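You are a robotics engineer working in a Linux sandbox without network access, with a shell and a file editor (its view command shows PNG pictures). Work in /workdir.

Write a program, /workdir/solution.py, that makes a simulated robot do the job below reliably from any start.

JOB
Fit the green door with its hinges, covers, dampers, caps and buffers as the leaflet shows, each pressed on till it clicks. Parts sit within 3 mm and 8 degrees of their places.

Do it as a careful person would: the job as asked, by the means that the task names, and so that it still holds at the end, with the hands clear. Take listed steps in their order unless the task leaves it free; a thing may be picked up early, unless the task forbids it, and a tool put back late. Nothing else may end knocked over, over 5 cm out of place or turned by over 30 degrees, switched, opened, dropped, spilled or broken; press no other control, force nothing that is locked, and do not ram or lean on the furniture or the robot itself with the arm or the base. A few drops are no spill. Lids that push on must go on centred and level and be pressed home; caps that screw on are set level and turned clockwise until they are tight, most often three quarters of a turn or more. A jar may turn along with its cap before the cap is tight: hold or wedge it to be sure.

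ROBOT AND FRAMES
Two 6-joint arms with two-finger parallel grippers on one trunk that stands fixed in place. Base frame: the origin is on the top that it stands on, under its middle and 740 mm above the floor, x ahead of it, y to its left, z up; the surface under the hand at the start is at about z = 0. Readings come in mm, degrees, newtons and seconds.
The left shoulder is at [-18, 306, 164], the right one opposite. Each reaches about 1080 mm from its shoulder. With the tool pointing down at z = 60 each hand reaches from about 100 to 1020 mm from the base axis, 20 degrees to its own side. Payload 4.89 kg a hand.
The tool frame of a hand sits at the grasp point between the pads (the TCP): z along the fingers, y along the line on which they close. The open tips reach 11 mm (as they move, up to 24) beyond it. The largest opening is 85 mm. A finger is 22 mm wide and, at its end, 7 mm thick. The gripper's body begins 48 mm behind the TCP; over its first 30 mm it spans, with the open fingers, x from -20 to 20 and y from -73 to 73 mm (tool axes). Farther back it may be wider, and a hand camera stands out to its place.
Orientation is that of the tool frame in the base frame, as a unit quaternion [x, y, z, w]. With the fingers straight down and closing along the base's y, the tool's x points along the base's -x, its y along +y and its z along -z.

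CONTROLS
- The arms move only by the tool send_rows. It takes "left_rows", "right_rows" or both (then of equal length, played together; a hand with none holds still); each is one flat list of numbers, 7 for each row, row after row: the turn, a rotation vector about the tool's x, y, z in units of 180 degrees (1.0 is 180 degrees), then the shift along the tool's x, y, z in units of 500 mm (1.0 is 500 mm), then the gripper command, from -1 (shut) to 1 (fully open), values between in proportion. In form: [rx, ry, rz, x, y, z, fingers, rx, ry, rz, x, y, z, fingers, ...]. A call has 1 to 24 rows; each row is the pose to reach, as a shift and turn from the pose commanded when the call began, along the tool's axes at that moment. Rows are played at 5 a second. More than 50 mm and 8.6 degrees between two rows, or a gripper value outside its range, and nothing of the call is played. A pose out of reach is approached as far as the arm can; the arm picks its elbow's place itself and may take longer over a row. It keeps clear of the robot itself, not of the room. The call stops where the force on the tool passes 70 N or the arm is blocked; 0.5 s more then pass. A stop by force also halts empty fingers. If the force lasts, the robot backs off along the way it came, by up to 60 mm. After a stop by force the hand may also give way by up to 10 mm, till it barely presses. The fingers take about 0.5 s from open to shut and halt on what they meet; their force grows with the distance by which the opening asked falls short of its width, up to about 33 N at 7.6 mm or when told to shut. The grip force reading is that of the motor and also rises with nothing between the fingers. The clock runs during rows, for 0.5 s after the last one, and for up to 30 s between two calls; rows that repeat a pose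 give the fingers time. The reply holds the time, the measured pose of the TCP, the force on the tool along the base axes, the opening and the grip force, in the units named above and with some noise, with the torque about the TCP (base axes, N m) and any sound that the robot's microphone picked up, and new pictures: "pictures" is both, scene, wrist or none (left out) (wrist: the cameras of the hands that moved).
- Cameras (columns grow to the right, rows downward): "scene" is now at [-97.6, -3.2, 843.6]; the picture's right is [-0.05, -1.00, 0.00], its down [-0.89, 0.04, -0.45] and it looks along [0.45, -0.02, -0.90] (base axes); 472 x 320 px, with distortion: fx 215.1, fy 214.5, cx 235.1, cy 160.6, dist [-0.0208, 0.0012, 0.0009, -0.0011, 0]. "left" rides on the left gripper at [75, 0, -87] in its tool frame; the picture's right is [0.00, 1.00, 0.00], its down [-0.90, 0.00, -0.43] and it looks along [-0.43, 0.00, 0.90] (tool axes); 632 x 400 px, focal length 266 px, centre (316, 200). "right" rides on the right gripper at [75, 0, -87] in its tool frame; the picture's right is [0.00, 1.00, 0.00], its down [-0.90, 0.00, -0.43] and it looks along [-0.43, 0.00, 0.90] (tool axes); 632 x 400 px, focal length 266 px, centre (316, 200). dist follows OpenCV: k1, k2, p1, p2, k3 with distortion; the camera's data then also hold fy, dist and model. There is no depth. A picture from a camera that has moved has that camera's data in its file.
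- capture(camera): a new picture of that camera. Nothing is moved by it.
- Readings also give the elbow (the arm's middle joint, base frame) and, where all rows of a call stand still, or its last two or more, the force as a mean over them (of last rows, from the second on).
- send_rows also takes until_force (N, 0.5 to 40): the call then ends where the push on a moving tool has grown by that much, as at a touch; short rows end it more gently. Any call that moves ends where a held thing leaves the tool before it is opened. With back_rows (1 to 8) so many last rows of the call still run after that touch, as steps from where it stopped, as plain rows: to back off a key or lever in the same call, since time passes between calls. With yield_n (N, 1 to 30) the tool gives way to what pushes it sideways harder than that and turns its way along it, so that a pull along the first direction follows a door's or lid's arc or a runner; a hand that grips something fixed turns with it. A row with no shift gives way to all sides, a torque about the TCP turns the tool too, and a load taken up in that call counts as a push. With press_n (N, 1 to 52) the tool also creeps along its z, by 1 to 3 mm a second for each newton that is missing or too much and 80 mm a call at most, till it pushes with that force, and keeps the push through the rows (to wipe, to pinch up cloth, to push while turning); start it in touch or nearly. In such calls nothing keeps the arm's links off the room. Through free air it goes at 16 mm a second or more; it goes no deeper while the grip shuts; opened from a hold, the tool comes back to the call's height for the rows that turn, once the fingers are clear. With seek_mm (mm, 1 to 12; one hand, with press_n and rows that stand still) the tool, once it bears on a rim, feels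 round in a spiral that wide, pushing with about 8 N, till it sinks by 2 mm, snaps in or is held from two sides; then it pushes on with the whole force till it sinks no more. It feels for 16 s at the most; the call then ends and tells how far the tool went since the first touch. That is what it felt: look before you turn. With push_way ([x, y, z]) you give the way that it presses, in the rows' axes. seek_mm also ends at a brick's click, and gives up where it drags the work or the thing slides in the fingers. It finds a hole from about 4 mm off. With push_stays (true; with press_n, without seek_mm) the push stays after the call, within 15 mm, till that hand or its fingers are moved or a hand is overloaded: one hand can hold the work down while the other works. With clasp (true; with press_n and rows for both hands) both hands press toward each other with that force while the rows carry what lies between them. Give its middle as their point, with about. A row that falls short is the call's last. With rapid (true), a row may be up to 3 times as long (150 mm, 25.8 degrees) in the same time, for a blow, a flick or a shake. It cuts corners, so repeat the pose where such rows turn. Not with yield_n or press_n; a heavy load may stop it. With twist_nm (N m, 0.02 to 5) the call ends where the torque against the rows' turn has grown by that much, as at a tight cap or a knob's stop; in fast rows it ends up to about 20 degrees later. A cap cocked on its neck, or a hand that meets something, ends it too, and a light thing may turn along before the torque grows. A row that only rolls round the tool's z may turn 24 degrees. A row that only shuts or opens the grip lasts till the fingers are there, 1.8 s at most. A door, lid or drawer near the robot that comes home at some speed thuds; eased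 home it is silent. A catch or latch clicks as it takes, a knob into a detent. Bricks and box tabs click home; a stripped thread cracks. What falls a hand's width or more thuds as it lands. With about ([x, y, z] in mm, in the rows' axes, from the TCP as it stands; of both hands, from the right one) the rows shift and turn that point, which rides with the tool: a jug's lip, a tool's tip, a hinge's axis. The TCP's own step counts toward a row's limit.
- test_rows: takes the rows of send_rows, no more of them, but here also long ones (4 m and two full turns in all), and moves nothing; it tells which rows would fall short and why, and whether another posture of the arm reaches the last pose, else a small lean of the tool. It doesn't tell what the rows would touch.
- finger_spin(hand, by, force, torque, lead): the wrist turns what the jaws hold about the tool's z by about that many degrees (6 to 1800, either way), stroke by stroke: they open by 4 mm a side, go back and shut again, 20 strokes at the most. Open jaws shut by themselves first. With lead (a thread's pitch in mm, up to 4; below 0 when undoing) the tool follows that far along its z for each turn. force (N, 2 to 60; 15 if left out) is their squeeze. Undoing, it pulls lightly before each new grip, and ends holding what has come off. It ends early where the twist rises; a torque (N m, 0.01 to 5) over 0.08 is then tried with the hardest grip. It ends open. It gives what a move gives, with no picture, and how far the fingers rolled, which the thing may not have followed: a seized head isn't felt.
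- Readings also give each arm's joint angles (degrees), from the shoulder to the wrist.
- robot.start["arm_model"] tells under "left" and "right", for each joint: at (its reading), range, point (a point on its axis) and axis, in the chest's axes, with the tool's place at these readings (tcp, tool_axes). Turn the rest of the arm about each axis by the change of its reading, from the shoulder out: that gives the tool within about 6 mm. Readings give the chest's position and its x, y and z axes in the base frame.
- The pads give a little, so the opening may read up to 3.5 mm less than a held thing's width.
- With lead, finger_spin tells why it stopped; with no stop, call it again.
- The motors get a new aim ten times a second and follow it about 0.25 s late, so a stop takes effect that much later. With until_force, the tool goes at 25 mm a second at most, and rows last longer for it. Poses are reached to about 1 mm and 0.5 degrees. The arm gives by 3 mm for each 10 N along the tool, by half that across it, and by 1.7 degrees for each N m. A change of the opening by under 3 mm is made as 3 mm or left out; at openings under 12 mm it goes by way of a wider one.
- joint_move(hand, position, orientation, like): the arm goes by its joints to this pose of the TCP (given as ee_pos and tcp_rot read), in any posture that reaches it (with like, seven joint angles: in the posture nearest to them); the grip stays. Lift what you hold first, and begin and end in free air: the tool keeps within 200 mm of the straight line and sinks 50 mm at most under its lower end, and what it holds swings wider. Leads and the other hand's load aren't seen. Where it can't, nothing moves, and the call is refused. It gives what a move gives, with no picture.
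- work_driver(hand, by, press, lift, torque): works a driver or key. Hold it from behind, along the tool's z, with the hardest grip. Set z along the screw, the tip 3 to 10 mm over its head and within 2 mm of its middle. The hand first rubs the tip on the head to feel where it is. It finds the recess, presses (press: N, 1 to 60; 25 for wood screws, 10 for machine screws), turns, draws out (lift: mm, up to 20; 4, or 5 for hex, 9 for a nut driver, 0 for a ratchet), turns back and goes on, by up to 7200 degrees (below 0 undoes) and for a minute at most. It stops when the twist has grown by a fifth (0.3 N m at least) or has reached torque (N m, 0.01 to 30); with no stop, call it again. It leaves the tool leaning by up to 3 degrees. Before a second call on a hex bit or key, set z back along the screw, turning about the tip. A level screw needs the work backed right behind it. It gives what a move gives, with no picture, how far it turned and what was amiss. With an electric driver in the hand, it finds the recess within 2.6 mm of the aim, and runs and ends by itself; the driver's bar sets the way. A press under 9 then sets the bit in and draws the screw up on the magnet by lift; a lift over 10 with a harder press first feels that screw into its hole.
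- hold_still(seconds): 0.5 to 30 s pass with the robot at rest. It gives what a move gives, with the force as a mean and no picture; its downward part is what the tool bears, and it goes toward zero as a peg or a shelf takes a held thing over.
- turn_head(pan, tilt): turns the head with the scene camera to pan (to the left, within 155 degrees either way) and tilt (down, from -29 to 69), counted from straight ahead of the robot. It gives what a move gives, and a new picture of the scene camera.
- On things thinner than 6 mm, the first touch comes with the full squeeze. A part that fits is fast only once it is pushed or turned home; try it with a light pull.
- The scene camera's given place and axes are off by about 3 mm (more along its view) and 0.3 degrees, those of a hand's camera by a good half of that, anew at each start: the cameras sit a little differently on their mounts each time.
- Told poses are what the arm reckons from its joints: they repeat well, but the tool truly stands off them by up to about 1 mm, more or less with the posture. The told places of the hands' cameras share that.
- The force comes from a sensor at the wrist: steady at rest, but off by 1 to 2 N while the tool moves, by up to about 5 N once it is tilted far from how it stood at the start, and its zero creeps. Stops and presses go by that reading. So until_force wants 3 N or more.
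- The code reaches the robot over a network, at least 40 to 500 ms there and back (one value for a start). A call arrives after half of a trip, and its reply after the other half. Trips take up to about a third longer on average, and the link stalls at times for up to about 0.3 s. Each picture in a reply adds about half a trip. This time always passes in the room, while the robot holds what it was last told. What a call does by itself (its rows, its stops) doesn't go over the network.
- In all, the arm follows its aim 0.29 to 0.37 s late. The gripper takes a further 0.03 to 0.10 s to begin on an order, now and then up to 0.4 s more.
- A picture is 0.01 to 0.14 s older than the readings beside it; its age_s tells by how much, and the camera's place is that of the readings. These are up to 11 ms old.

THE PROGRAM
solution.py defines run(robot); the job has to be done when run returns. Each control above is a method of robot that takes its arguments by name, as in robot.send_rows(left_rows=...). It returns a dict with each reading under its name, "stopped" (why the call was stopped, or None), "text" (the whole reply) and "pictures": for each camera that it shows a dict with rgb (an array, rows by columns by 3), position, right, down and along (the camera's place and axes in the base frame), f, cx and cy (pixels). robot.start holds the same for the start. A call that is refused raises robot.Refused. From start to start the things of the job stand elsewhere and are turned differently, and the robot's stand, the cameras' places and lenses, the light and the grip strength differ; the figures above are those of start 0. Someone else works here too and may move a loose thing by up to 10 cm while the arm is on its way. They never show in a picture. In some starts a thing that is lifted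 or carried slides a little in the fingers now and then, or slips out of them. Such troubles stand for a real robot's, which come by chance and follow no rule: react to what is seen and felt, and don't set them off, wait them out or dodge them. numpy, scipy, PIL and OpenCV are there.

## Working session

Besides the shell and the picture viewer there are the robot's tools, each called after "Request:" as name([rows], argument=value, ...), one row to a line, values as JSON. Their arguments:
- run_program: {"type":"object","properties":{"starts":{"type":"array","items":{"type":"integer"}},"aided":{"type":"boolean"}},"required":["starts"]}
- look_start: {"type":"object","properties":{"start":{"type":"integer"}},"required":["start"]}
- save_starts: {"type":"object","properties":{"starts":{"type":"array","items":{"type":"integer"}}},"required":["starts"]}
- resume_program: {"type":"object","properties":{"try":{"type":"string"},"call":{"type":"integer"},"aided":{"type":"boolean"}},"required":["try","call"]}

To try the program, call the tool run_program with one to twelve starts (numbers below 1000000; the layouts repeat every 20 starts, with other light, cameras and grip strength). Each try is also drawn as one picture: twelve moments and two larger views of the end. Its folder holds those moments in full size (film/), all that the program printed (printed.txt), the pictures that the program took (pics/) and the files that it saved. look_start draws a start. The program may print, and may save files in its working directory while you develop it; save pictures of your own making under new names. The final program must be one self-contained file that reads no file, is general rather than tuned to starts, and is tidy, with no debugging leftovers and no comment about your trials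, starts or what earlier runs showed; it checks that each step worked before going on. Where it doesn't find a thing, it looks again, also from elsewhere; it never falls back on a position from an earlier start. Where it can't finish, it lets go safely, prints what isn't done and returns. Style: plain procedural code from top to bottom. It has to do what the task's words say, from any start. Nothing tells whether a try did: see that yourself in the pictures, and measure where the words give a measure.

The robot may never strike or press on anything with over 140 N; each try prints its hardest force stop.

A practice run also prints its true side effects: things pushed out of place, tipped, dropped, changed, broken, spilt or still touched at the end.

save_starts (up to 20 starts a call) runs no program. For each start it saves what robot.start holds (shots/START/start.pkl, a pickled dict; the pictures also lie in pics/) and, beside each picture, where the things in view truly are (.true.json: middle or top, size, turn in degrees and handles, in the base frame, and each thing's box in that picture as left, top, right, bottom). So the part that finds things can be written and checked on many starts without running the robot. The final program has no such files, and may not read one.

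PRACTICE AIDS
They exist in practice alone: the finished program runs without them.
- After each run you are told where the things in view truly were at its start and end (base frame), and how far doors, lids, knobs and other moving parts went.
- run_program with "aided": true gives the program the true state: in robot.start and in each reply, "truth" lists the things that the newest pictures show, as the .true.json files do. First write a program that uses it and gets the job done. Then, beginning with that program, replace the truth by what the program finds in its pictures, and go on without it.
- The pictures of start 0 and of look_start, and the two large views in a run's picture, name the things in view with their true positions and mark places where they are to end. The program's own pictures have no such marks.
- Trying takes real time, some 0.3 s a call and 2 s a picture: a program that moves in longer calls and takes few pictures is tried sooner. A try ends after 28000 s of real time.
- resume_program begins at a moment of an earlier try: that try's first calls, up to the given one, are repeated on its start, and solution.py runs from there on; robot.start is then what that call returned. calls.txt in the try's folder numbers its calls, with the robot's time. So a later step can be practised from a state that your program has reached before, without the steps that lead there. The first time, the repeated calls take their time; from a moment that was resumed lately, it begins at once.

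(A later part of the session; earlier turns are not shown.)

```bash
cd /workdir && cat src/f_plan.py
```

```text
# ---------------------------------------------------------------- planning

PINCH = 100         # the cost of a mere pinch with the fingers' corners, which is no good for fitting a part
# The ways to take each kind: the axis along which the fingers close, the slab between the two faces,
# the area of a firm hold, the best place for its middle, and a cost.
GRIPS = {
    "hinge": [(Y, box(19, 83, -8, 8, 8.5, 21.5), 250, (31, 0, 15), 0)]
    + [(Y, shift(0, 0, 15) @ turn(X, a) @ box(19, 83, -10, 10, -4.5, 4.5), 180, (31, 0, 15), PINCH)
       for a in (-66, -48, 48, 66)],
    "cover": [(Y, box(-11, 11, -34.5, 34.5, -4, 3.5), 110, (0, 0, 1), 0),
              (X, box(-11.5, 11.5, -34, 34, -2, 3.5), 90, (0, 0, 1), 2)],
    "damper": [(Y, box(-13, 13, -11.5, 11.5, -10, 10), 290, (0, 0, 3), 0),
               (X, box(-25, 14, -3, 3, 1.5, 7.5), 36, (-5.5, 0, 4.5), 12),
               (Z, box(-13, 13, -11, 11, -10.5, 10.5), 330, (0, 0, 0), 14)],
    "cap": [(Y, box(-14.5, 14.5, -11.2, 11.2, -6, 5.5), 180, (0, 0, 1), 0),
            (X, box(-15, 15, -11, 11, 0, 5.5), 110, (0, 0, 3), 8),
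            (Z, box(-14.5, 14.5, -11, 11, -6, 6), 330, (0, 0, 0), 14)],
    "buffer": [(Y, box(-0.5, 0.5, -7, 7, 0, 9), 7.5, (0, 0, 4.5), 0),
               (Y, box(-0.5, 0.5, -3.8, 3.8, -9, 0), 5.5, (0, 0, -5.5), 0),
               (Z, box(-3.2, 3.2, -3.2, 3.2, -9, 9), 36, (0, 0, 0), 6),
               (Y, box(-3, -2, -6.7, 6.7, 1, 8), 1.5, (-2.5, 0, 4.5), PINCH)],
}
# Where a fingertip presses each kind home, and with about what force it clicks.
PRESS_SPOTS = {"hinge": (-9, 0, 2), "cover": (-1, 0, 4), "damper": (0, 0, 10.5), "cap": (0, 0, 6), "buffer": (0, 0, 9)}
CLICK_FORCE = {"hinge": 22, "cover": 18, "damper": 16, "cap": 8, "buffer": 14}
# At which shifts along its seat each kind is pressed while it is still in the grip, till it clicks.
PRESS_SHIFTS = {"hinge": (), "cover": (0, -2.6, 2.6), "damper": (0, 2.6, -2.6), "cap": (0, 2.6, -2.6), "buffer": (0,)}
DOOR_WEIGHT, HOLD_FORCES = 7.0, (16, 26, 38, 50)
HOVER, BACK_OFF, HANDOVER_COST = 26.0, 45.0, 35.0


@functools.cache
def grasps(kind):
    """All grasps of a kind: tool poses in the part's frame, with widths, costs, families and fingertip corners."""
    found = []
    for number, (axis, slab, enough, aim, extra) in enumerate(GRIPS[kind]):
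        half = norm(slab[:3, :3], axis=0)
        axes = slab[:3, :3] / half
        across, width = axes[:, axis], 2 * half[axis]
        counts = [1 if k == axis else max(1, round(3 * half[k])) for k in range(3)]
        face = put(slab, list(itertools.product(*((2 * np.arange(n) + 1) / n - 1 for n in counts)))) - aim
        cell = 8 * half.prod() / width / len(face)
        tips = [(x, y * (width / 2 + 3), tip_reach(width)) for x in (-10.7, 10.7) for y in (-1, 1)]
        for degrees, offset in itertools.product(range(0, 360, 15), np.arange(-48, 55, 1.0 if kind == "buffer" else 3.0)):
            way = axes @ turn(axis, degrees)[:3, (axis + 1) % 3]
            side = np.cross(across, way)
            beside = face[np.abs(face @ side - offset) < 10.4]
            ahead = beside @ way
            for short in np.r_[-4:6:1.0, 6:17:2.0] if len(beside) else ():
                depth = ahead.max() - short
                held = (ahead < depth - 0.5) & (ahead > depth - 30)
                share = held.sum() * cell / enough
                for flip in (1, -1) if share > 0.45 else ():
                    T = shift(*(aim + offset * side + (depth - tip_reach(width)) * way))
                    T[:3, :3] = np.c_[flip * side, flip * across, way]
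                    cost = (extra + 25 * max(0, 1 - share) + 0.25 * norm(beside[held].mean(0)) + 0.1 * abs(offset)
                            + 2 * max(0, 3.5 - depth + ahead[held].mean()) + 0.05 * abs(short)
                            + 7 * (kind == "hinge" and T[X, X] > 0))
                    found.append((T, width, cost, hash((number, degrees, flip, round(offset / 6))), put(T, tips)))
    return SimpleNamespace(**dict(zip(("pose", "width", "cost", "family", "tips"), map(np.array, zip(*found)))))


@functools.cache
def own_cost(kind, k):
    """How near the fingers come, in a grasp, to those pieces of the part that they are not to touch."""
    g = grasps(kind)
    return 10 * shortfall(box_gap(g.pose[k] @ gripper_boxes(g.width[k] + 4 + (g.cost[k] >= PINCH)), MODELS[kind].boxes, 3), 0.9, 1.9)


def shortfall(gap, least, wanted):
    """A cost from 0, at the wanted gap, to 1 at the least one, and endless below that."""
    return np.inf if gap < least else (max(0.0, wanted - gap) / (wanted - least)) ** 2


def boxes_near(boxes, point, distance):
    return boxes[point_gaps(point, boxes) < distance]


def swept_fingers(width, gape):
    """Boxes round the fingers as they come along the tool's z and shut from the gape to the width."""
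    wide = gripper_boxes(gape)[:10]
    return np.concatenate([wide, gripper_boxes((width + gape) / 2)[:10:5], shift(0, 0, -15) @ wide, shift(0, 0, -35) @ wide])


def room_cost(tool, width, gapes, boxes):
    """How tight it is for the gripper to come to a pose and to open or shut there; and the gape to use."""
    shut = tool @ gripper_boxes(width)
    tight = 12 * shortfall(min(box_gap(shut[:10], boxes, 3), box_gap(shut[10:], boxes, 9) - 6), 0.6, 2.0)
    best = np.inf, None
    for wider, cost in gapes if tight < np.inf else ():
        gape = min(width + wider, FULL_OPEN)
        gap = box_gap(tool @ swept_fingers(width, gape), boxes, 3)
        best = min(best, (cost + 12 * shortfall(gap, 0.4, 2.0), gape), key=lambda b: b[0])
        if best[0] < cost + 2:
            break
    return tight + best[0], best[1]


def reach_cost(hand, poses, boxes, other=None):
    """How awkward these tool poses are for an arm; endless if it can't take one of them."""
    postures = [solve_arm(hand, T) for T in poses]
    if any(q is None for q in postures) or np.ptp(postures, axis=0).max() > 45:
        return np.inf
    q = np.array(postures)
    gap = arm_gap(hand, q, hand_balls(40), boxes, other or base_balls(OTHER[hand]), hand_too=False).min()
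    shoulder = ball_gap(*arm_balls(hand, q[0], hand_balls(40)), *base_balls(OTHER[hand], 9))
    limit = np.minimum(q - JOINT_LOW - (0, 0, 9, 0, 0, 0), JOINT_HIGH - q).min()
    return 8 * shortfall(gap, 6, 30) + 4 * shortfall(limit, 1, 15) + min(60, 2 * max(0, 30 - shoulder))


def way_out(load, tool, boxes):
    """A free way for the hand with a part, as a shift: up, or more or less back along the tool."""
    load = np.concatenate([load, tool @ gripper_boxes(0)[10:]])
    higher = boxes[corners(boxes)[:, :, Z].max(1) > corners(load)[:, :, Z].min() + 14]
    start = min(box_gap(load, higher), 1) - 1.5
    for way in (UP, unit(UP - tool[:3, Z]), -tool[:3, Z], unit(2 * UP - 3 * tool[:3, Z] * (1, 1, 0))):
        if all(box_gap(shift(*way * far) @ load, higher, 3) > start for far in (6, 14, 24, 36, BACK_OFF)):
            return way * BACK_OFF
    return None


PICK_GAPES = ((20, 0), (12, 3), (7, 8), (4, 16))
RELEASE_GAPES = ((12, 0), (7, 2), (4, 6))


def lean_cost(tilt):
    return np.where(tilt < 64, tilt / 8 + (tilt / 22) ** 2, np.inf)


def arm_cost(hand, tool, boxes, kind, seat):
    """The cost of a hand's coming to a tool pose, and at a seat that of the other's holding the door."""
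    way = [tool, shift(0, 0, BACK_OFF) @ tool, tool @ shift(0, 0, -BACK_OFF)]
    across = abs(tool[Y, 3] - W.board[Y, 3]) / 25 * (near_hand(tool[:3, 3]) != hand)
    cost = reach_cost(hand, way, boxes) + across
    return cost if seat is None or cost == np.inf else cost + plan_hold(hand, way, kind, seat)[0]


def make_stop(kind, pose, seat, grasp, width, gapes, near):
    """What it takes to get the fingers to a part at a pose, and away again."""
    tool = pose @ grasp
    tight, gape = room_cost(tool, width, gapes, near)
    way = way_out(pose @ MODELS[kind].boxes, tool, near) if tight < np.inf else None
    return SimpleNamespace(cost=np.inf if way is None else tight, gape=gape, way=way, grasp=grasp, width=width,
                           pose=pose, seat=seat, lift=0 if seat is None else (inv(W.door @ seat) @ pose)[Z, 3])


def make_site(kind, pose, boxes, gapes, firm, seat=None, extra=0.0):
    """A pose at which a part is to be taken or left, with a first guess at the cost of each grasp there."""
    g = grasps(kind)
    tilt = np.degrees(np.arccos(np.clip(-g.pose[:, :3, Z] @ pose[Z, :3], -1, 1)))
    guess = extra + lean_cost(tilt) + np.where((g.cost >= PINCH) & firm, np.inf, 0)
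    gaps = point_gaps(put(pose, g.tips[guess < np.inf]), boxes_near(boxes, pose[:3, 3], 90)).min((1, 2), initial=9)
    guess[guess < np.inf] += np.where(gaps < 0.6, np.inf, 12 * (np.maximum(0, 2 - gaps) / 1.4) ** 2)
    return SimpleNamespace(kind=kind, pose=pose, seat=seat, gapes=gapes, guess=guess, boxes=boxes,
                           near=boxes_near(boxes, pose[:3, 3], 230), arms={}, room={})


def site_cost(site, hand, k, limit):
    """The cost of a grasp at a site for a hand, or anything above the limit once that is passed."""
    g = grasps(site.kind)
    tool = site.pose @ g.pose[k]
    key = hand, *np.round(tool[:3, :3].ravel() * 8), *np.round(tool[:3, 3] / 20)
    if key not in site.arms:
        site.arms[key] = arm_cost(hand, tool, site.boxes, site.kind, site.seat)
    cost = site.guess[k] + site.arms[key]
    if cost >= limit or own_cost(site.kind, k) == np.inf:
        return np.inf
    if k not in site.room:
        site.room[k] = make_stop(site.kind, site.pose, site.seat, g.pose[k], g.width[k], site.gapes, site.near)
    return cost + site.room[k].cost + own_cost(site.kind, k) / 2


def stop_at(site, hand, k):
    return SimpleNamespace(hand=hand, **vars(site.room[k]))


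def in_order(table):
    """The finite entries of a table, least first, as (value, row, column)."""
    rows, columns = np.nonzero(np.isfinite(table))
    order = np.argsort(table[rows, columns])
    return zip(table[rows, columns][order], rows[order], columns[order])


def plan_direct(pick, places):
    best, tries = SimpleNamespace(cost=np.inf), 0
    own = grasps(pick.kind).cost
    for guess, j, k in in_order(np.array([own + pick.guess + place.guess for place in places])):
        tries += best.cost < np.inf
        if guess >= best.cost or tries > 600:
            break
        for hand in HANDS:
            cost = own[k] + site_cost(pick, hand, k, best.cost - own[k] - places[j].guess[k])
            if cost < best.cost:
                cost += site_cost(places[j], hand, k, best.cost - cost)
            if cost < best.cost:
                best = SimpleNamespace(cost=cost, pick=stop_at(pick, hand, k), place=stop_at(places[j], hand, k), meeting=None)
    return best


def good_stops(sites, hand, count):
    """The best grasps at these sites for a hand, no two of one family."""
    g, found = grasps(sites[0].kind), {}
    for _, j, k in in_order(np.array([g.cost + site.guess for site in sites])):
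        if len(found) >= count:
            break
        old = found.get(g.family[k], (np.inf,))[0]
        cost = g.cost[k] + site_cost(sites[j], hand, k, old - g.cost[k])
        if cost < old:
            found[g.family[k]] = cost, stop_at(sites[j], hand, k)
    return list(found.values())


def plan_meeting(giver, taker, boxes):
    """Where in the air a part is best passed from one grasp to the other: (cost, its pose)."""
    best = np.inf, None
    turns = Rotation.random(500, random_state=1).as_matrix()
    tilts = sum(np.degrees(np.arccos(-turns[:, Z] @ stop.grasp[:3, Z])) ** 2 for stop in (giver, taker)) / 1000
    for R, tilt in sorted(zip(turns, tilts), key=lambda t: t[1])[:200]:
        for place in (0, -60, 130), (0, 20, 150), (0, -40, 210):
            pose = shift(*put(W.board, place))
            pose[:3, :3], cost, balls = R, tilt + place[Z] / 60, None
            for stop in giver, taker:
                way = [pose @ stop.grasp @ shift(0, 0, -back) for back in (0, BACK_OFF)]
                cost += reach_cost(stop.hand, way, boxes, balls) if cost < best[0] else np.inf
                if cost < best[0] and balls is None:
                    balls = arm_balls(stop.hand, solve_arm(stop.hand, way[0]), hand_balls(0)[:0])
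                if cost < best[0] and box_gap(way[0] @ gripper_boxes(50), boxes) < 20:
                    cost = np.inf
            if cost < best[0]:
                best = cost, pose
    return best


def plan_handover(pick, places, limit):
    """Take the part with one hand and pass it to the other, which gets a better hold of it."""
    pairs, best = [], SimpleNamespace(cost=limit)
    for hand in HANDS:
        givers = good_stops([pick], hand, 60)
        for (a, giver), (b, taker) in itertools.product(givers, good_stops(places, OTHER[hand], 24) if givers else ()):
            pairs.append((HANDOVER_COST + a + b, giver, taker))
    meetings = 0
    for cost, giver, taker in sorted(pairs, key=lambda pair: pair[0]):
        if cost >= best.cost or meetings > (8 if best.cost < limit else 40):
            break
        for one, two, wider in (giver, taker, 10), (taker, giver, 14):
            moving = np.concatenate([swept_fingers(one.width, min(one.width + wider, FULL_OPEN)), gripper_boxes(one.width)])
            if cost < best.cost:
                cost += 8 * shortfall(box_gap(one.grasp @ moving, two.grasp @ gripper_boxes(two.width), 4), 1.4, 3.5)
        if cost < best.cost:
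            meetings += 1
            more, pose = plan_meeting(giver, taker, pick.boxes)
            if cost + more < best.cost:
                best = SimpleNamespace(cost=cost + more, pick=giver, place=taker, meeting=pose)
    return best


def plan_carry(part, goals):
    """The best way to bring a part to one of the goals, each (pose, seat or None, cost); or None."""
    boxes, firm = scene_boxes(part), any(seat is not None for _, seat, _ in goals)
    pick = make_site(part.kind, part.pose, boxes, PICK_GAPES, firm)
    pick.guess += W.random.uniform(0, 3 * part.setbacks, len(pick.guess))
    places = [make_site(part.kind, pose, boxes, RELEASE_GAPES, firm, seat, cost) for pose, seat, cost in goals]
    best = plan_direct(pick, places)
    if best.cost > (HANDOVER_COST + 15 if firm else 3 * PINCH):
        best = min(best, plan_handover(pick, places, best.cost), key=lambda plan: plan.cost)
    return best if best.cost < np.inf else None


def plan_leave(hand, goals):
    """At which of the goals a hand can best leave its part, held as it is, if need be from a little higher; or None."""
    part, boxes, best = W.load[hand], scene_boxes(), (np.inf, None)
    for goal, seat, extra in goals:
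        for lift in (0, 3, 6, 12) if seat is None else (0, 1.5, 3):
            pose = shift(0, 0, lift) @ goal
            tool = pose @ inv(part.in_hand)
            cost = extra + 5 * lift + lean_cost(angle(tool[:3, Z], -UP))
            if cost < best[0]:
                stop = make_stop(part.kind, pose, seat, inv(part.in_hand), W.width[hand], RELEASE_GAPES,
                                 boxes_near(boxes, pose[:3, 3], 230))
                cost += stop.cost
            if cost < best[0] and stop.lift < 6.6:
                cost += arm_cost(hand, tool, boxes, part.kind, seat)
                best = min(best, (cost, SimpleNamespace(hand=hand, **vars(stop))), key=lambda b: b[0])
    return best[1]


def seat_goals(kind):
    """The free seats for a kind. A buffer may be let go with its stem part way in."""
    lifts = ((0, 0), (3, 3), (5, 7)) if kind == "buffer" else ((0, 0),)
    return [(W.door @ seat @ twin @ shift(0, 0, lift), seat @ twin, cost) for seat in free_seats(kind)
            for twin in twins(kind)[::3 if kind == "buffer" else 1] for lift, cost in lifts]


def work_boxes():
    """The room that the work on the hinges needs beside the door."""
    return W.door @ np.array(CUPS) @ box(0, 90, -15, 15, -40, 40)


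def rest_goals(part, lying, on_door):
    """Places with room all round to lay a part down: best upright, else on its side or as it was lying."""
    model, start = MODELS[part.kind], lying[:3, 3]
    things = np.concatenate([W.board @ SURROUNDINGS[1:], W.board @ BOARD_BOXES[1:], work_boxes(),
                             part_boxes(p for p in W.parts if p is not part)])
    grounds = [(W.board @ shift(0, 0, BOARD_TOP), 385 - model.radius, 135 - model.radius,
                np.concatenate([things, W.door @ MODELS["door"].boxes])),
               (W.board @ shift(0, -215, 0), 300, 20, np.concatenate([things, W.door @ MODELS["door"].boxes, HEAD_POST]))]
    if on_door:
        grounds.append((W.door @ shift(0, -15, 0), 100, 20, things[point_gaps(W.door[:3, 3], things) > 26]))
    attitudes = [(turn(Y, 90 * (part.kind == "buffer")), 0), (shift(*-start) @ lying, 40)]
    if part.kind in ("damper", "cap") and lying[Z, Z] < -0.5:
        attitudes += [(turn(X, 90), 20), (turn(X, -90), 20)]
    spots = []
    for ground, half_x, half_y, boxes in grounds:
        points = ground_grid(ground, half_x, half_y, 20).reshape(-1, 3)
        room = point_gaps(points + 5 * UP, boxes).min(1) - model.radius
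        reach = norm(np.abs(points[:, :2]) - SHOULDER[:2], axis=1)
        costs = (np.maximum(0, 55 - room) / 3 + np.maximum(0, 330 - reach) / 20 + norm(points - start, axis=1) / 50
                 + np.maximum(0, 230 - points[:, X]) / 10 + W.random.uniform(0, 2, len(points)))
        for _ in range(2):
            k = costs.argmin()
            if room[k] > 8:
                spots.append((costs[k], points[k], ground))
            costs[norm(points - points[k], axis=1) < 120] = np.inf
    goals = []
    for cost, point, ground in sorted(spots, key=lambda spot: spot[0])[:3]:
        for (attitude, more), yaw in itertools.product(attitudes, np.arange(0, 360, 45) + W.random.uniform(0, 45)):
            pose = turn(Z, yaw) @ attitude @ shift(*-model.middle)
            pose = shift(*point - ground[:3, 3]) @ ground @ shift(0, 0, 0.5 - put(pose, model.points)[:, Z].min()) @ pose
            goals.append((pose, None, cost + more))
    return goals


def steadiness(kind, seat, holds, force):
    """How far inside its bearing the load on the door stays, when it is held at points and a part is pressed on."""
    if W.bearing is None or differs("door", W.bearing[0], W.door) > 2:
        points = door_bearing()
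        W.bearing = W.door, ConvexHull(np.concatenate([points + c for c in circle(1, 4)])).equations
    spot = put(seat, PRESS_SPOTS[kind])[:2]
    loads = [(force * holds + push * spot) / (DOOR_WEIGHT + force + push) for push in (0, 1.2 * CLICK_FORCE[kind] + 3)]
    return -(np.array(loads) @ W.bearing[1][:, :2].T + W.bearing[1][:, 2]).max((0, 2))


def fingertip_pose(point, yaw, lean=0.0, toward=0.0):
    """The tool with its shut fingertips on a point; its top leans that much toward a heading."""
    tilt = turn(Z, toward) @ turn(Y, lean) @ turn(Z, -toward)
    return shift(*point) @ tilt @ turn(Z, yaw) @ DOWN @ shift(0, 0, -tip_reach(0))


def plan_hold(worker, work_poses, kind, seat):
    """How the other hand is to hold the door while a part is pressed on: (cost, tool pose or None, force)."""
    if steadiness(kind, seat, np.zeros((1, 2)), 0)[0] > 14:
        return 0, None, 0
    hand, boxes, extra = OTHER[worker], scene_boxes(), hand_balls(0)
    middles, radii = arm_balls(worker, np.array([solve_arm(worker, T) for T in work_poses]), hand_balls(60))
    work = middles.reshape(-1, 3), np.tile(radii, len(work_poses))
    holds = ground_grid(np.eye(4), 160, 80, 20).reshape(-1, 3)
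    margins = np.array([steadiness(kind, seat, holds[:, :2], force) for force in HOLD_FORCES])
    strains = np.where(margins < 3, np.inf, np.maximum(0, 28 - margins) / 3 + np.array(HOLD_FORCES)[:, None] / 12)
    points = put(W.door, holds)
    room = norm(points[:, None] - middles[0, -20:], axis=2).min(1)
    costs = strains.min(0) + np.maximum(0, 230 - room) / 25 + norm(points - W.shoulder[hand], axis=1) / 300
    holes = W.door @ np.concatenate([CUPS @ box(-18, 18, -18, 18, 0, 1), BUFFER_HOLES @ box(-1, 1, -1, 1, 0, 1)])
    costs[(room < 70) | (point_gaps(points, np.concatenate([part_boxes(W.parts), holes])).min(1) < 26)] = np.inf
    best = np.inf, None, 0
    for _ in range(10):
        k = costs.argmin()
        if costs[k] + 0.5 >= best[0]:
            break
        away = np.degrees(np.arctan2(*(points[k] - middles[0, -20])[1::-1]))
        for lean, yaw in [(0, a) for a in range(0, 360, 45)] + list(itertools.product((15, 30), (90, 270))):
            cost = costs[k] + lean / 8
            pose = fingertip_pose(points[k], away + yaw, lean, away)
            q = solve_arm(hand, pose) if cost + 0.5 < best[0] else None
            if q is not None:
                cost += 6 * shortfall(ball_gap(*arm_balls(hand, q, extra), *work), 16, 50) + abs(q[5]) / 400
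            if q is not None and cost < best[0]:
                cost += reach_cost(hand, [pose, shift(0, 0, 30) @ pose], boxes, base_balls(worker))
                if cost < best[0] and box_gap(shift(0, 0, 15) @ pose @ gripper_boxes(0), boxes) > 8:
                    best = cost, pose, HOLD_FORCES[strains[:, k].argmin()]
        costs[norm(points - points[k], axis=1) < 30] = np.inf
    return best


def plan_press(part, seat):
    """How a hand is to press on a part with its shut fingertips: (hand, tool pose at the touch), or None."""
    boxes, best = scene_boxes(part), (np.inf, None)
    near = boxes_near(scene_boxes(), part.pose[:3, 3], 230)
    spot = put(part.pose, PRESS_SPOTS[part.kind])
    for hand, lean, yaw in itertools.product(HANDS, (0, 12, -12, 24, -24), range(0, 360, 15)):
        pose = W.door @ fingertip_pose(put(inv(W.door), spot), yaw, lean, yaw + 90)
        q = solve_arm(hand, pose)
        if q is not None and hand != W.holder:
            cost = abs(lean) / 2 + np.abs(q - posture(hand)).max() / 30 + norm(tool_pose(hand)[:3, 3] - spot) / 80
            if cost < best[0]:
                cost += 8 * shortfall(box_gap(shift(0, 0, 4 + abs(lean) / 8) @ pose @ gripper_boxes(0), near), 0.3, 3)
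            if cost < best[0]:
                way = [pose, shift(0, 0, 25) @ pose]
                cost += reach_cost(hand, way, boxes, standing_balls(OTHER[hand]) if W.holder else None)
            if cost < best[0] and W.holder is None:
                cost += plan_hold(hand, way, part.kind, seat)[0]
            if cost < best[0]:
                best = cost, (hand, pose)
    return best[1]


def shove_moves(part):
    """The shifts by which a part can slide along the ground, each with the cost of the place that it comes to."""
    model, moves = MODELS[part.kind], []
    points, middle = put(part.pose, model.at) + UP, middle_of(part)
    boxes = boxes_near(scene_boxes(part), middle, 320)
    higher = boxes[corners(boxes)[:, :, Z].max(1) > points[:, Z].min() + 2]
    least = min(0, point_gaps(points, higher).min(initial=0)) - 1
    for way in np.c_[circle(1, 24), np.zeros(24)] @ W.board[:3, :3].T:
        for far in range(10, 190, 10):
            room = point_gaps(points + way * far, higher).min(initial=99)
            if room < least or (middle + way * far)[X] < 130:
                break
            if far % 30 == 0:
                end = middle + way * far
                cost = (far / 30 + max(0, 280 - norm(np.abs(end[:2]) - SHOULDER[:2])) / 4 + max(0, 25 - room) / 2
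                        + norm(end - W.board[:3, 3]) / 12 + W.random.uniform(0, 4))
                moves.append((cost, way * far))
    return sorted(moves, key=lambda move: move[0])


def plan_shove(thing, boxes, moves, heights, spread):
    """How a hand can push a thing, given by its boxes, by one of the moves; or None.

    Its fingertips are at one of these heights, and spread that far or else shut.
    """
    middle, best = np.average(thing[:, :3, 3], 0, np.abs(np.linalg.det(thing))), (np.inf, None)
    leans = [(0, 0)] + list(itertools.product((20, 35, 50), range(0, 360, 45)))
    shapes = {(spread, 0), (spread, 180), (0, 0), (0, 90), (0, 180), (0, 270)}
    for (extra, move), (lean, toward), (width, roll), height in itertools.product(moves, leans, shapes, heights):
        way, fingers = unit(move), gripper_boxes(width)
        yaw = math.degrees(math.atan2(way[Y], way[X]))
        pose = fingertip_pose(middle, yaw + roll, lean, yaw + toward)
        cost = extra + lean_cost(lean) + width * abs(pose[Z, Y]) + (spread - width) / 3 + (height - heights[0]) / 2
        if cost >= best[0] or all(solve_arm(hand, pose) is None for hand in HANDS):
            continue
        pose = shift(0, 0, height - corners(pose @ fingers)[..., Z].min()) @ pose
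        while box_gap(pose @ fingers, thing) < 3:
            pose = shift(*-2 * way) @ pose
        path = [shift(*share * (move + 4 * way)) @ pose for share in np.linspace(0, 1, 7)]
        cost += 8 * shortfall(min(box_gap(T @ fingers, boxes, 4) for T in path), 1.5, 4)
        for hand in HANDS if cost < best[0] else ():
            total = cost + sum(reach_cost(hand, [T, shift(0, 0, BACK_OFF) @ T], boxes) for T in path[::3]) / 3
            if total < best[0]:
                best = total, SimpleNamespace(hand=hand, start=pose, end=path[-1], width=width)
    return best[1]
```

```bash
cd /workdir && cat src/g_act.py src/z_run.py
```

```text
# ---------------------------------------------------------------- handling

def go(hand, pose, width=None):
    q = solve_arm(hand, pose)
    if q is None:
        raise Setback(f"the {hand} arm can't reach {np.round(pose[:3, 3])}")
    travel(hand, q, width)


def back_off(hand, way, far):
    """Draw back from something that the hand may be pressing on."""
    goal = shift(*way * far) @ tool_pose(hand)
    slide(hand, goal, 8)
    if apart(tool_pose(hand), goal)[0] > 3:
        slide(hand, goal, 8)


def ease(hand, zero):
    """Give way till the hand bears on nothing, without letting go."""
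    for _ in range(3):
        extra = force(hand) - zero
        if norm(extra) < 3:
            return
        T = tool_pose(hand)
        slide(hand, shift(*0.15 * (extra + T[:3, Z] * (T[:3, Z] @ extra))) @ T, 2, rest=1)


def come_down(hand, goal, way, slow, limit):
    """Go to a pose along a way, over the last stretch by feel; tells how far short of it the hand has stopped."""
    above_it = shift(*-way * slow) @ goal
    if slide(hand, above_it, 5, rest=1, until_force=8):
        return (goal[:3, 3] - tool_pose(hand)[:3, 3]) @ way
    settle(hand, above_it)
    slide(hand, goal, 1.5, until_force=limit)
    return (goal[:3, 3] - tool_pose(hand)[:3, 3]) @ way


def close_on(part, pose, stop):
    """From the stand-off, bring the open fingers round a part and shut them."""
    hand, goal = stop.hand, pose @ stop.grasp
    short = come_down(hand, goal, goal[:3, Z], 8, 5)
    if short > 2:
        back_off(hand, -goal[:3, Z], BACK_OFF - short)
        raise Setback(f"the fingers met something on the way to the {part.kind}")
    off = (inv(tool_pose(hand)) @ goal)[:3, 3]
    set_fingers(hand, 0, 3)
    if abs(opening(hand) - stop.width + 1) > 3:
        set_fingers(hand, stop.gape)
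        back_off(hand, -goal[:3, Z], BACK_OFF)
        raise Setback(f"the fingers did not shut rightly on the {part.kind}")
    W.width[hand] = stop.width
    return shift(off[X], 0, off[Z]) @ inv(stop.grasp)


def pick_up(part, stop, views):
    hand, model = stop.hand, MODELS[part.kind]
    go(hand, part.pose @ stop.grasp @ shift(0, 0, -BACK_OFF), stop.gape)
    view = take_view(hand)
    pose, score = fit(model, part.pose, [view], COARSE[2:], blinds(part), (part.pose, 2))
    hidden = len(edges_seen(model, part.pose, view, blinds(part))[0]) < 25
    if not hidden and (score < 0.25 or differs(part.kind, pose, part.pose) > 4):
        raise Setback(f"the {part.kind} is no longer as it was seen")
    part.pose, _ = refine(part, part.pose, views + [view], FINE)
    part.in_hand = close_on(part, part.pose, stop)
    part.lying, part.pose, part.clicked, W.load[hand] = part.pose, None, False, part
    start = tool_pose(hand)
    if slide(hand, shift(*stop.way * 0.3) @ start, 4, until_force=20) or slide(hand, shift(*stop.way) @ start, 12):
        let_go(hand, stop.gape)
        raise Setback(f"the {part.kind} did not come up freely")


def let_go(hand, gape):
    """Open the fingers and draw back; the part is taken to stay where it is."""
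    part, W.load[hand] = W.load[hand], None
    part.pose, part.in_hand = tool_pose(hand) @ part.in_hand, None
    set_fingers(hand, gape)
    back_off(hand, -tool_pose(hand)[:3, Z], BACK_OFF)


def hand_over(part, giver, taker, meeting):
    """Pass the part to the other hand in the air."""
    go(giver.hand, meeting @ inv(part.in_hand))
    pose = tool_pose(giver.hand) @ part.in_hand
    W.holder = giver.hand
    try:
        go(taker.hand, pose @ taker.grasp @ shift(0, 0, -BACK_OFF), min(taker.width + 14, FULL_OPEN))
    finally:
        W.holder = None
    view = take_view(taker.hand)
    check_hand(giver.hand, take_view(giver.hand), view)
    pose, view.boxes = tool_pose(giver.hand) @ part.in_hand, view.bare
    pose, _ = fit(MODELS[part.kind], pose, [view], FINE, hold=(pose, (15, 15, 15, 1e4, 1e4, 1e4)))
    part.in_hand = close_on(part, pose, SimpleNamespace(**{**vars(taker), "gape": W.grip[taker.hand]}))
    W.load[giver.hand], W.load[taker.hand] = None, part
    set_fingers(giver.hand, giver.width + 10)
    back_off(giver.hand, -tool_pose(giver.hand)[:3, Z], BACK_OFF)


def lay_down(part, stop):
    hand, way = stop.hand, -unit(stop.way)
    go(hand, shift(*stop.way) @ stop.pose @ inv(part.in_hand))
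    check_hand(hand, take_view(hand))
    short = come_down(hand, shift(*way * 3) @ stop.pose @ inv(part.in_hand), way, 12, 4)
    if short > 12:
        back_off(hand, -way, BACK_OFF - short)
        raise Setback(f"something is in the way where the {part.kind} was to be laid")
    let_go(hand, stop.gape)


def shove(plan):
    """Push a thing along the ground with the fingertips; tells by how much the hand has moved."""
    hand = plan.hand
    go(hand, shift(0, 0, BACK_OFF) @ plan.start, plan.width)
    make_way(OTHER[hand], arm_balls(hand, solve_arm(hand, plan.end), hand_balls(plan.width)), 65)
    if come_down(hand, plan.start, -UP, 15, 5) < 3:
        slide(hand, plan.end, 5, until_force=15)
    moved = (tool_pose(hand) - plan.start)[:3, 3] * (1, 1, 0)
    back_off(hand, unit((plan.start - plan.end)[:3, 3]), 5)
    back_off(hand, UP, BACK_OFF)
    return moved


def hold_door(worker, work_poses, kind, seat):
    """Have the other hand hold the door down, if the press would tip it."""
    if any(solve_arm(worker, pose) is None for pose in work_poses):
        raise Setback(f"the {worker} arm can't reach the seat")
    cost, pose, push = plan_hold(worker, work_poses, kind, seat)
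    if cost == np.inf:
        raise Setback("the door can't be held down for that")
    if pose is None:
        return
    hand, normal = OTHER[worker], W.door[:3, Z]
    go(hand, shift(*normal * 20) @ pose, 0)
    W.holder = hand
    if not -3.5 < come_down(hand, shift(*-normal * 4) @ pose, -normal, 9, 4) - 4 < 6:
        W.door_known = False
        raise Setback("the hand did not meet the door where it was")
    way = [float(v) for v in -normal @ pose[:3, :3]]
    play(hand, [tool_pose(hand)] * 6, press_n=push, push_way=way, push_stays=True)


def leave_door():
    if W.holder is not None:
        hand, W.holder = W.holder, None
        back_off(hand, UP, 45)


def feel_in(hand, way):
    """Feel round on a rim, with a light push, for where the part goes in."""
    pose = tool_pose(hand)
    play(hand, [pose] * 3, press_n=9, seek_mm=3, push_way=[float(v) for v in way @ pose[:3, :3]])


def press(hand, kind, zero, height):
    """Press toward the door in small steps till the part clicks, the force is ample or the door gives way."""
    way, clicks = -W.door[:3, Z], W.clicks
    for _ in range(16):
        pushing = (zero - force(hand)) @ way
        if W.clicks > clicks or pushing > (CLICK_FORCE[kind] + 14 if height() < 5 else 12) or height() < -4.5:
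            return
        step = np.clip(0.25 * (CLICK_FORCE[kind] - pushing), 1, 3)
        slide(hand, shift(*way * step) @ tool_pose(hand), 1, rest=1)


def lies_on(kind, pose, seat):
    """Whether a part lies near enough to its seat to be pressed home."""
    far = 3.5 if kind in ("hinge", "buffer") else 2.3
    return any(differs(kind, pose, W.door @ seat @ shift(0, 0, up)) < far for up in range(-1, 7))


def put_on(part, stop):
    """Set the part on its seat and, where the grip allows it, press it home. Tells whether it has clicked."""
    hand, seat, clicks = stop.hand, stop.seat, W.clicks

    def tool(up, along=0.0):
        return W.door @ seat @ shift(along, 0, up) @ inv(part.in_hand)

    def height():
        return (inv(W.door @ seat) @ tool_pose(hand) @ part.in_hand)[Z, 3]

    def look_again(views):
        check_hand(hand, views[-1])
        track_door(views, seat if len(views) > 1 else None)
        moved = differs(part.kind, W.door @ seat @ shift(0, 0, stop.lift), stop.pose)
        if differs(part.kind, part.in_hand, inv(stop.grasp)) < 1.5 and moved < 6:
            return stop
        anew = plan_leave(hand, [goal for goal in seat_goals(part.kind) if np.allclose(goal[1], seat)])
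        if anew is None:
            raise Setback(f"the {part.kind} or the door has shifted")
        return anew

    go(hand, tool(stop.lift + BACK_OFF))
    stop = look_again([take_view(hand)])
    hold_door(hand, [tool(stop.lift), tool(stop.lift + BACK_OFF)], part.kind, seat)
    aside = glance(hand, tool(HOVER))
    go(hand, tool(HOVER))
    stop = look_again([aside, take_view(hand)])
    zero, down = force(hand), -W.door[:3, Z]
    come_down(hand, tool(stop.lift if stop.lift > 1 else -2), down, 14 - stop.lift, 4)
    if max(stop.lift + 2, 2.5 if part.kind == "cover" else 5) < height() < 14:
        feel_in(hand, down)
    if height() > (10 if part.kind == "hinge" else 7):
        back_off(hand, -down, BACK_OFF - height())
        raise Setback(f"the {part.kind} did not go into its seat")
    for along in PRESS_SHIFTS[part.kind] if stop.lift < 1 else ():
        if along and W.clicks == clicks:
            slide(hand, tool(3, along / 3), 2)
            come_down(hand, tool(-2, along), down, 5, 4)
        if W.clicks == clicks:
            press(hand, part.kind, zero, height)
    ease(hand, zero)
    let_go(hand, stop.gape)
    if W.clicks == clicks:
        pose, score = fit(MODELS[part.kind], part.pose, [take_view(hand)], COARSE, blinds(part), (part.pose, 3))
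        if score < 0.3 or not lies_on(part.kind, pose, seat):
            raise Setback(f"the {part.kind} is not seen to lie on its seat")
    return W.clicks > clicks


def press_home(part, seat):
    """Press a part that lies on its seat with the shut fingertips. Tells whether it has clicked."""
    plan, clicks = plan_press(part, seat), W.clicks
    if plan is None:
        raise Setback(f"no finger can get at the {part.kind}")
    (hand, pose), up = plan, W.door[:3, Z]

    def height():
        return put(inv(W.door @ seat) @ tool_pose(hand), (0, 0, tip_reach(0)))[Z] - PRESS_SPOTS[part.kind][Z]

    go(hand, shift(*up * 22) @ pose, 0)
    if W.holder is None:
        hold_door(hand, [pose, shift(*up * 22) @ pose], part.kind, seat)
    zero, lift = force(hand), max(0, (inv(W.door @ seat) @ part.pose)[Z, 3])
    come_down(hand, shift(*-up * (lift + 2)) @ pose, -up, lift + 7, 4)
    if height() < 12:
        press(hand, part.kind, zero, height)
    back_off(hand, up, BACK_OFF)
    return W.clicks > clicks
# ---------------------------------------------------------------- the job

def begin(robot):
    W.robot, W.reading, W.clicks, W.random = robot, {}, 0, np.random.default_rng(0)
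    note(robot.start)
    W.grip = {hand: min(opening(hand), FULL_OPEN) for hand in HANDS}
    W.load, W.width, W.holder = dict.fromkeys(HANDS), dict.fromkeys(HANDS), None
    W.board, W.door, W.door_known, W.bearing = None, None, False, None
    W.balked = {hand: [] for hand in HANDS}
    W.parts = [new_part(kind) for kind in KINDS for _ in SEATS[kind]]
    W.shoulder = {"left": SHOULDER, "right": put(MIRROR, SHOULDER)}
    W.mount, W.rise = {camera: np.eye(4) for camera in (*HANDS, "scene")}, np.eye(4)
    W.gains = {camera: np.ones(3) for camera in W.mount}
    views = [make_view(camera, picture) for camera, picture in robot.start["pictures"].items()]
    W.camera = {view.camera: inv(view.tool) @ view.told for view in views if view.camera in HANDS}
    return views


def take_stock(views):
    """Find the board, the door and the parts."""
    for pan, tilt in (0, 62), (25, 55), (-25, 55), (None, None):
        W.board, W.door = rough_board(views), rough_door(views)
        if W.board is not None or pan is None:
            break
        views = views + [make_view("scene", note(W.robot.turn_head(pan=pan, tilt=tilt))["pictures"]["scene"])]
    if W.board is None:
        raise Setback("the board can't be found")
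    views = survey(SURVEY)
    find_board(views)
    if not find_door(views):
        search_door()
    balance_colours(views)
    W.door_known = calibrate(views) > 0.4
    find_parts(views)


def hand_with(part):
    return next((hand for hand in HANDS if W.load[hand] is part), None)


def take(part, plan, views):
    if plan.pick.hand != views[-1].camera:
        seen = part.pose
        with contextlib.suppress(NoView):
            views = inspect(part, [plan.pick.hand])
        if differs(part.kind, part.pose, seen) > 5:
            raise Setback(f"the {part.kind} is no longer as it was seen")
        part.pose = min((part.pose @ twin for twin in twins(part.kind)), key=lambda pose: apart(pose, seen)[1])
    pick_up(part, plan.pick, views)
    if plan.meeting is not None:
        hand_over(part, plan.pick, plan.place, plan.meeting)


def shove_aside(part):
    levels = put(part.pose, MODELS[part.kind].points)[:, Z]
    plan = plan_shove(part_boxes([part]), scene_boxes(part), shove_moves(part)[:15],
                      np.arange(levels.min() + 4, levels.max() - 3, 8)[:2], 24 * (part.kind in ("hinge", "cover")))
    if plan is None:
        raise Setback(f"the fingers can't get at a {part.kind}")
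    part.pose = shift(*shove(plan)) @ part.pose


def put_aside(part, views=None, on_door=True):
    """Bring a part to where there is room round it."""
    hand = hand_with(part)
    if hand is None:
        plan = plan_carry(part, rest_goals(part, part.pose, on_door))
        if plan is None:
            return shove_aside(part)
        take(part, plan, views)
        stop = plan.place
    else:
        stop = (plan_leave(hand, rest_goals(part, part.lying, on_door))
                or plan_leave(hand, rest_goals(part, DOWN @ part.in_hand, on_door)))
        if stop is None:
            raise Setback(f"there is no place to lay the {part.kind}")
    lay_down(part, stop)


def confirm(part, seat, clicked):
    """See whether a part that was pressed on sits at its place."""
    hand = min(HANDS, key=lambda hand: norm(tool_pose(hand)[:3, 3] - middle_of(part)) + 200 * (hand == W.holder))
    leave_door()
    part.pose, part.clicked = W.door @ seat, clicked or part.clicked
    view = take_view(hand)
    pose, score = fit(MODELS[part.kind], part.pose, [view], FINE, blinds(part), (part.pose, 5))
    if not clicked or score < 0.3 or differs(part.kind, pose, part.pose) > 2.5:
        track_door(inspect(part))
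        if differs(part.kind, part.pose, W.door @ seat) > (4 if part.clicked else 2):
            W.door_known = False
            raise Setback(f"the {part.kind} does not sit at its place")
        part.presses += 1
        if not part.clicked and part.presses < 3:
            raise Setback(f"the {part.kind} has not clicked")
    part.seat, part.pose = seat, W.door @ seat
    W.balked = {hand: [] for hand in HANDS}


def work_on(part):
    """Take the next steps with a part, from whatever state it is in."""
    if not W.door_known:
        search_door()
    hand = hand_with(part)
    if hand is not None:
        check_hand(hand, take_view(hand))
        stop = plan_leave(hand, seat_goals(part.kind)) if part.setbacks % 3 else None
        if stop is None:
            return put_aside(part)
    else:
        if part.pose is None:
            search_part(part)
        views = inspect(part)
        seat = next((seat for _, seat, _ in seat_goals(part.kind) if lies_on(part.kind, part.pose, seat)), None)
        if seat is not None and part.setbacks % 4 != 3:
            return confirm(part, seat, press_home(part, seat))
        plan = plan_carry(part, seat_goals(part.kind))
        if plan is None:
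            part.setbacks += 1
            return put_aside(part, views)
        take(part, plan, views)
        stop = plan.place
    confirm(part, stop.seat, put_on(part, stop) or press_home(part, stop.seat))


def clear_work_room():
    """Push the door back if it lies too near the leaflet. Take those parts away that door or hinges would run into."""
    gap = box_gap(work_boxes(), W.board @ SURROUNDINGS[1:3])
    move = W.board[:3, Y] * (gap - 22) * (gap < -5)
    room = shift(*move) @ np.concatenate([work_boxes(), W.door @ MODELS["door"].boxes if move.any() else NO_BOXES])
    for part in W.parts:
        if part.kind != "hinge" and part.pose is not None and box_gap(part_boxes([part]), room) < 12:
            put_aside(part, inspect(part), on_door=False)
    if move.any():
        others = np.concatenate([fixed_boxes(), part_boxes(W.parts)])
        plan = plan_shove(W.door @ MODELS["door"].boxes, others, [(0, move)], [W.door[Z, 3] - 9], 80)
        if plan is None:
            raise Setback("the door can't be pushed off the leaflet")
        W.door_known = False
        set_door(shift(*shove(plan)) @ W.door)
        search_door()


def attempt(step, *arguments):
    """Try a step; after a setback, say so and take the holding hand off the door."""
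    try:
        step(*arguments)
        return True
    except (Setback, W.robot.Refused) as trouble:
        print(f"Setback: {trouble}.")
        with contextlib.suppress(Setback, W.robot.Refused):
            leave_door()
        return False


def fit_parts():
    for kind in KINDS:
        while todo := [part for part in W.parts if part.kind == kind and part.seat is None]:
            part = next((p for p in W.load.values() if p is not None), min(todo, key=lambda p: p.setbacks // 4))
            if part.setbacks > 16:
                return
            if part.kind != kind:
                part.setbacks += not attempt(put_aside, part, None, False)
            elif not attempt(work_on, part):
                part.setbacks += 1


def withdraw(hand):
    """Lay down what the hand still holds and raise it clear of the work."""
    if W.load[hand] is not None:
        put_aside(W.load[hand])
    make_way(hand, (put(W.door, [(x, 0, 0) for x in (-120, 0, 120)]), np.full(3, 150.0)))


def run(robot):
    views = begin(robot)
    if attempt(take_stock, views) or attempt(take_stock, views):
        attempt(clear_work_room)
        fit_parts()
        for hand in HANDS:
            attempt(withdraw, hand)
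    missing = [part.kind for part in W.parts if part.seat is None]
    print("Not fitted: " + ", ".join(missing) + "." if missing else "All parts are fitted.")
```

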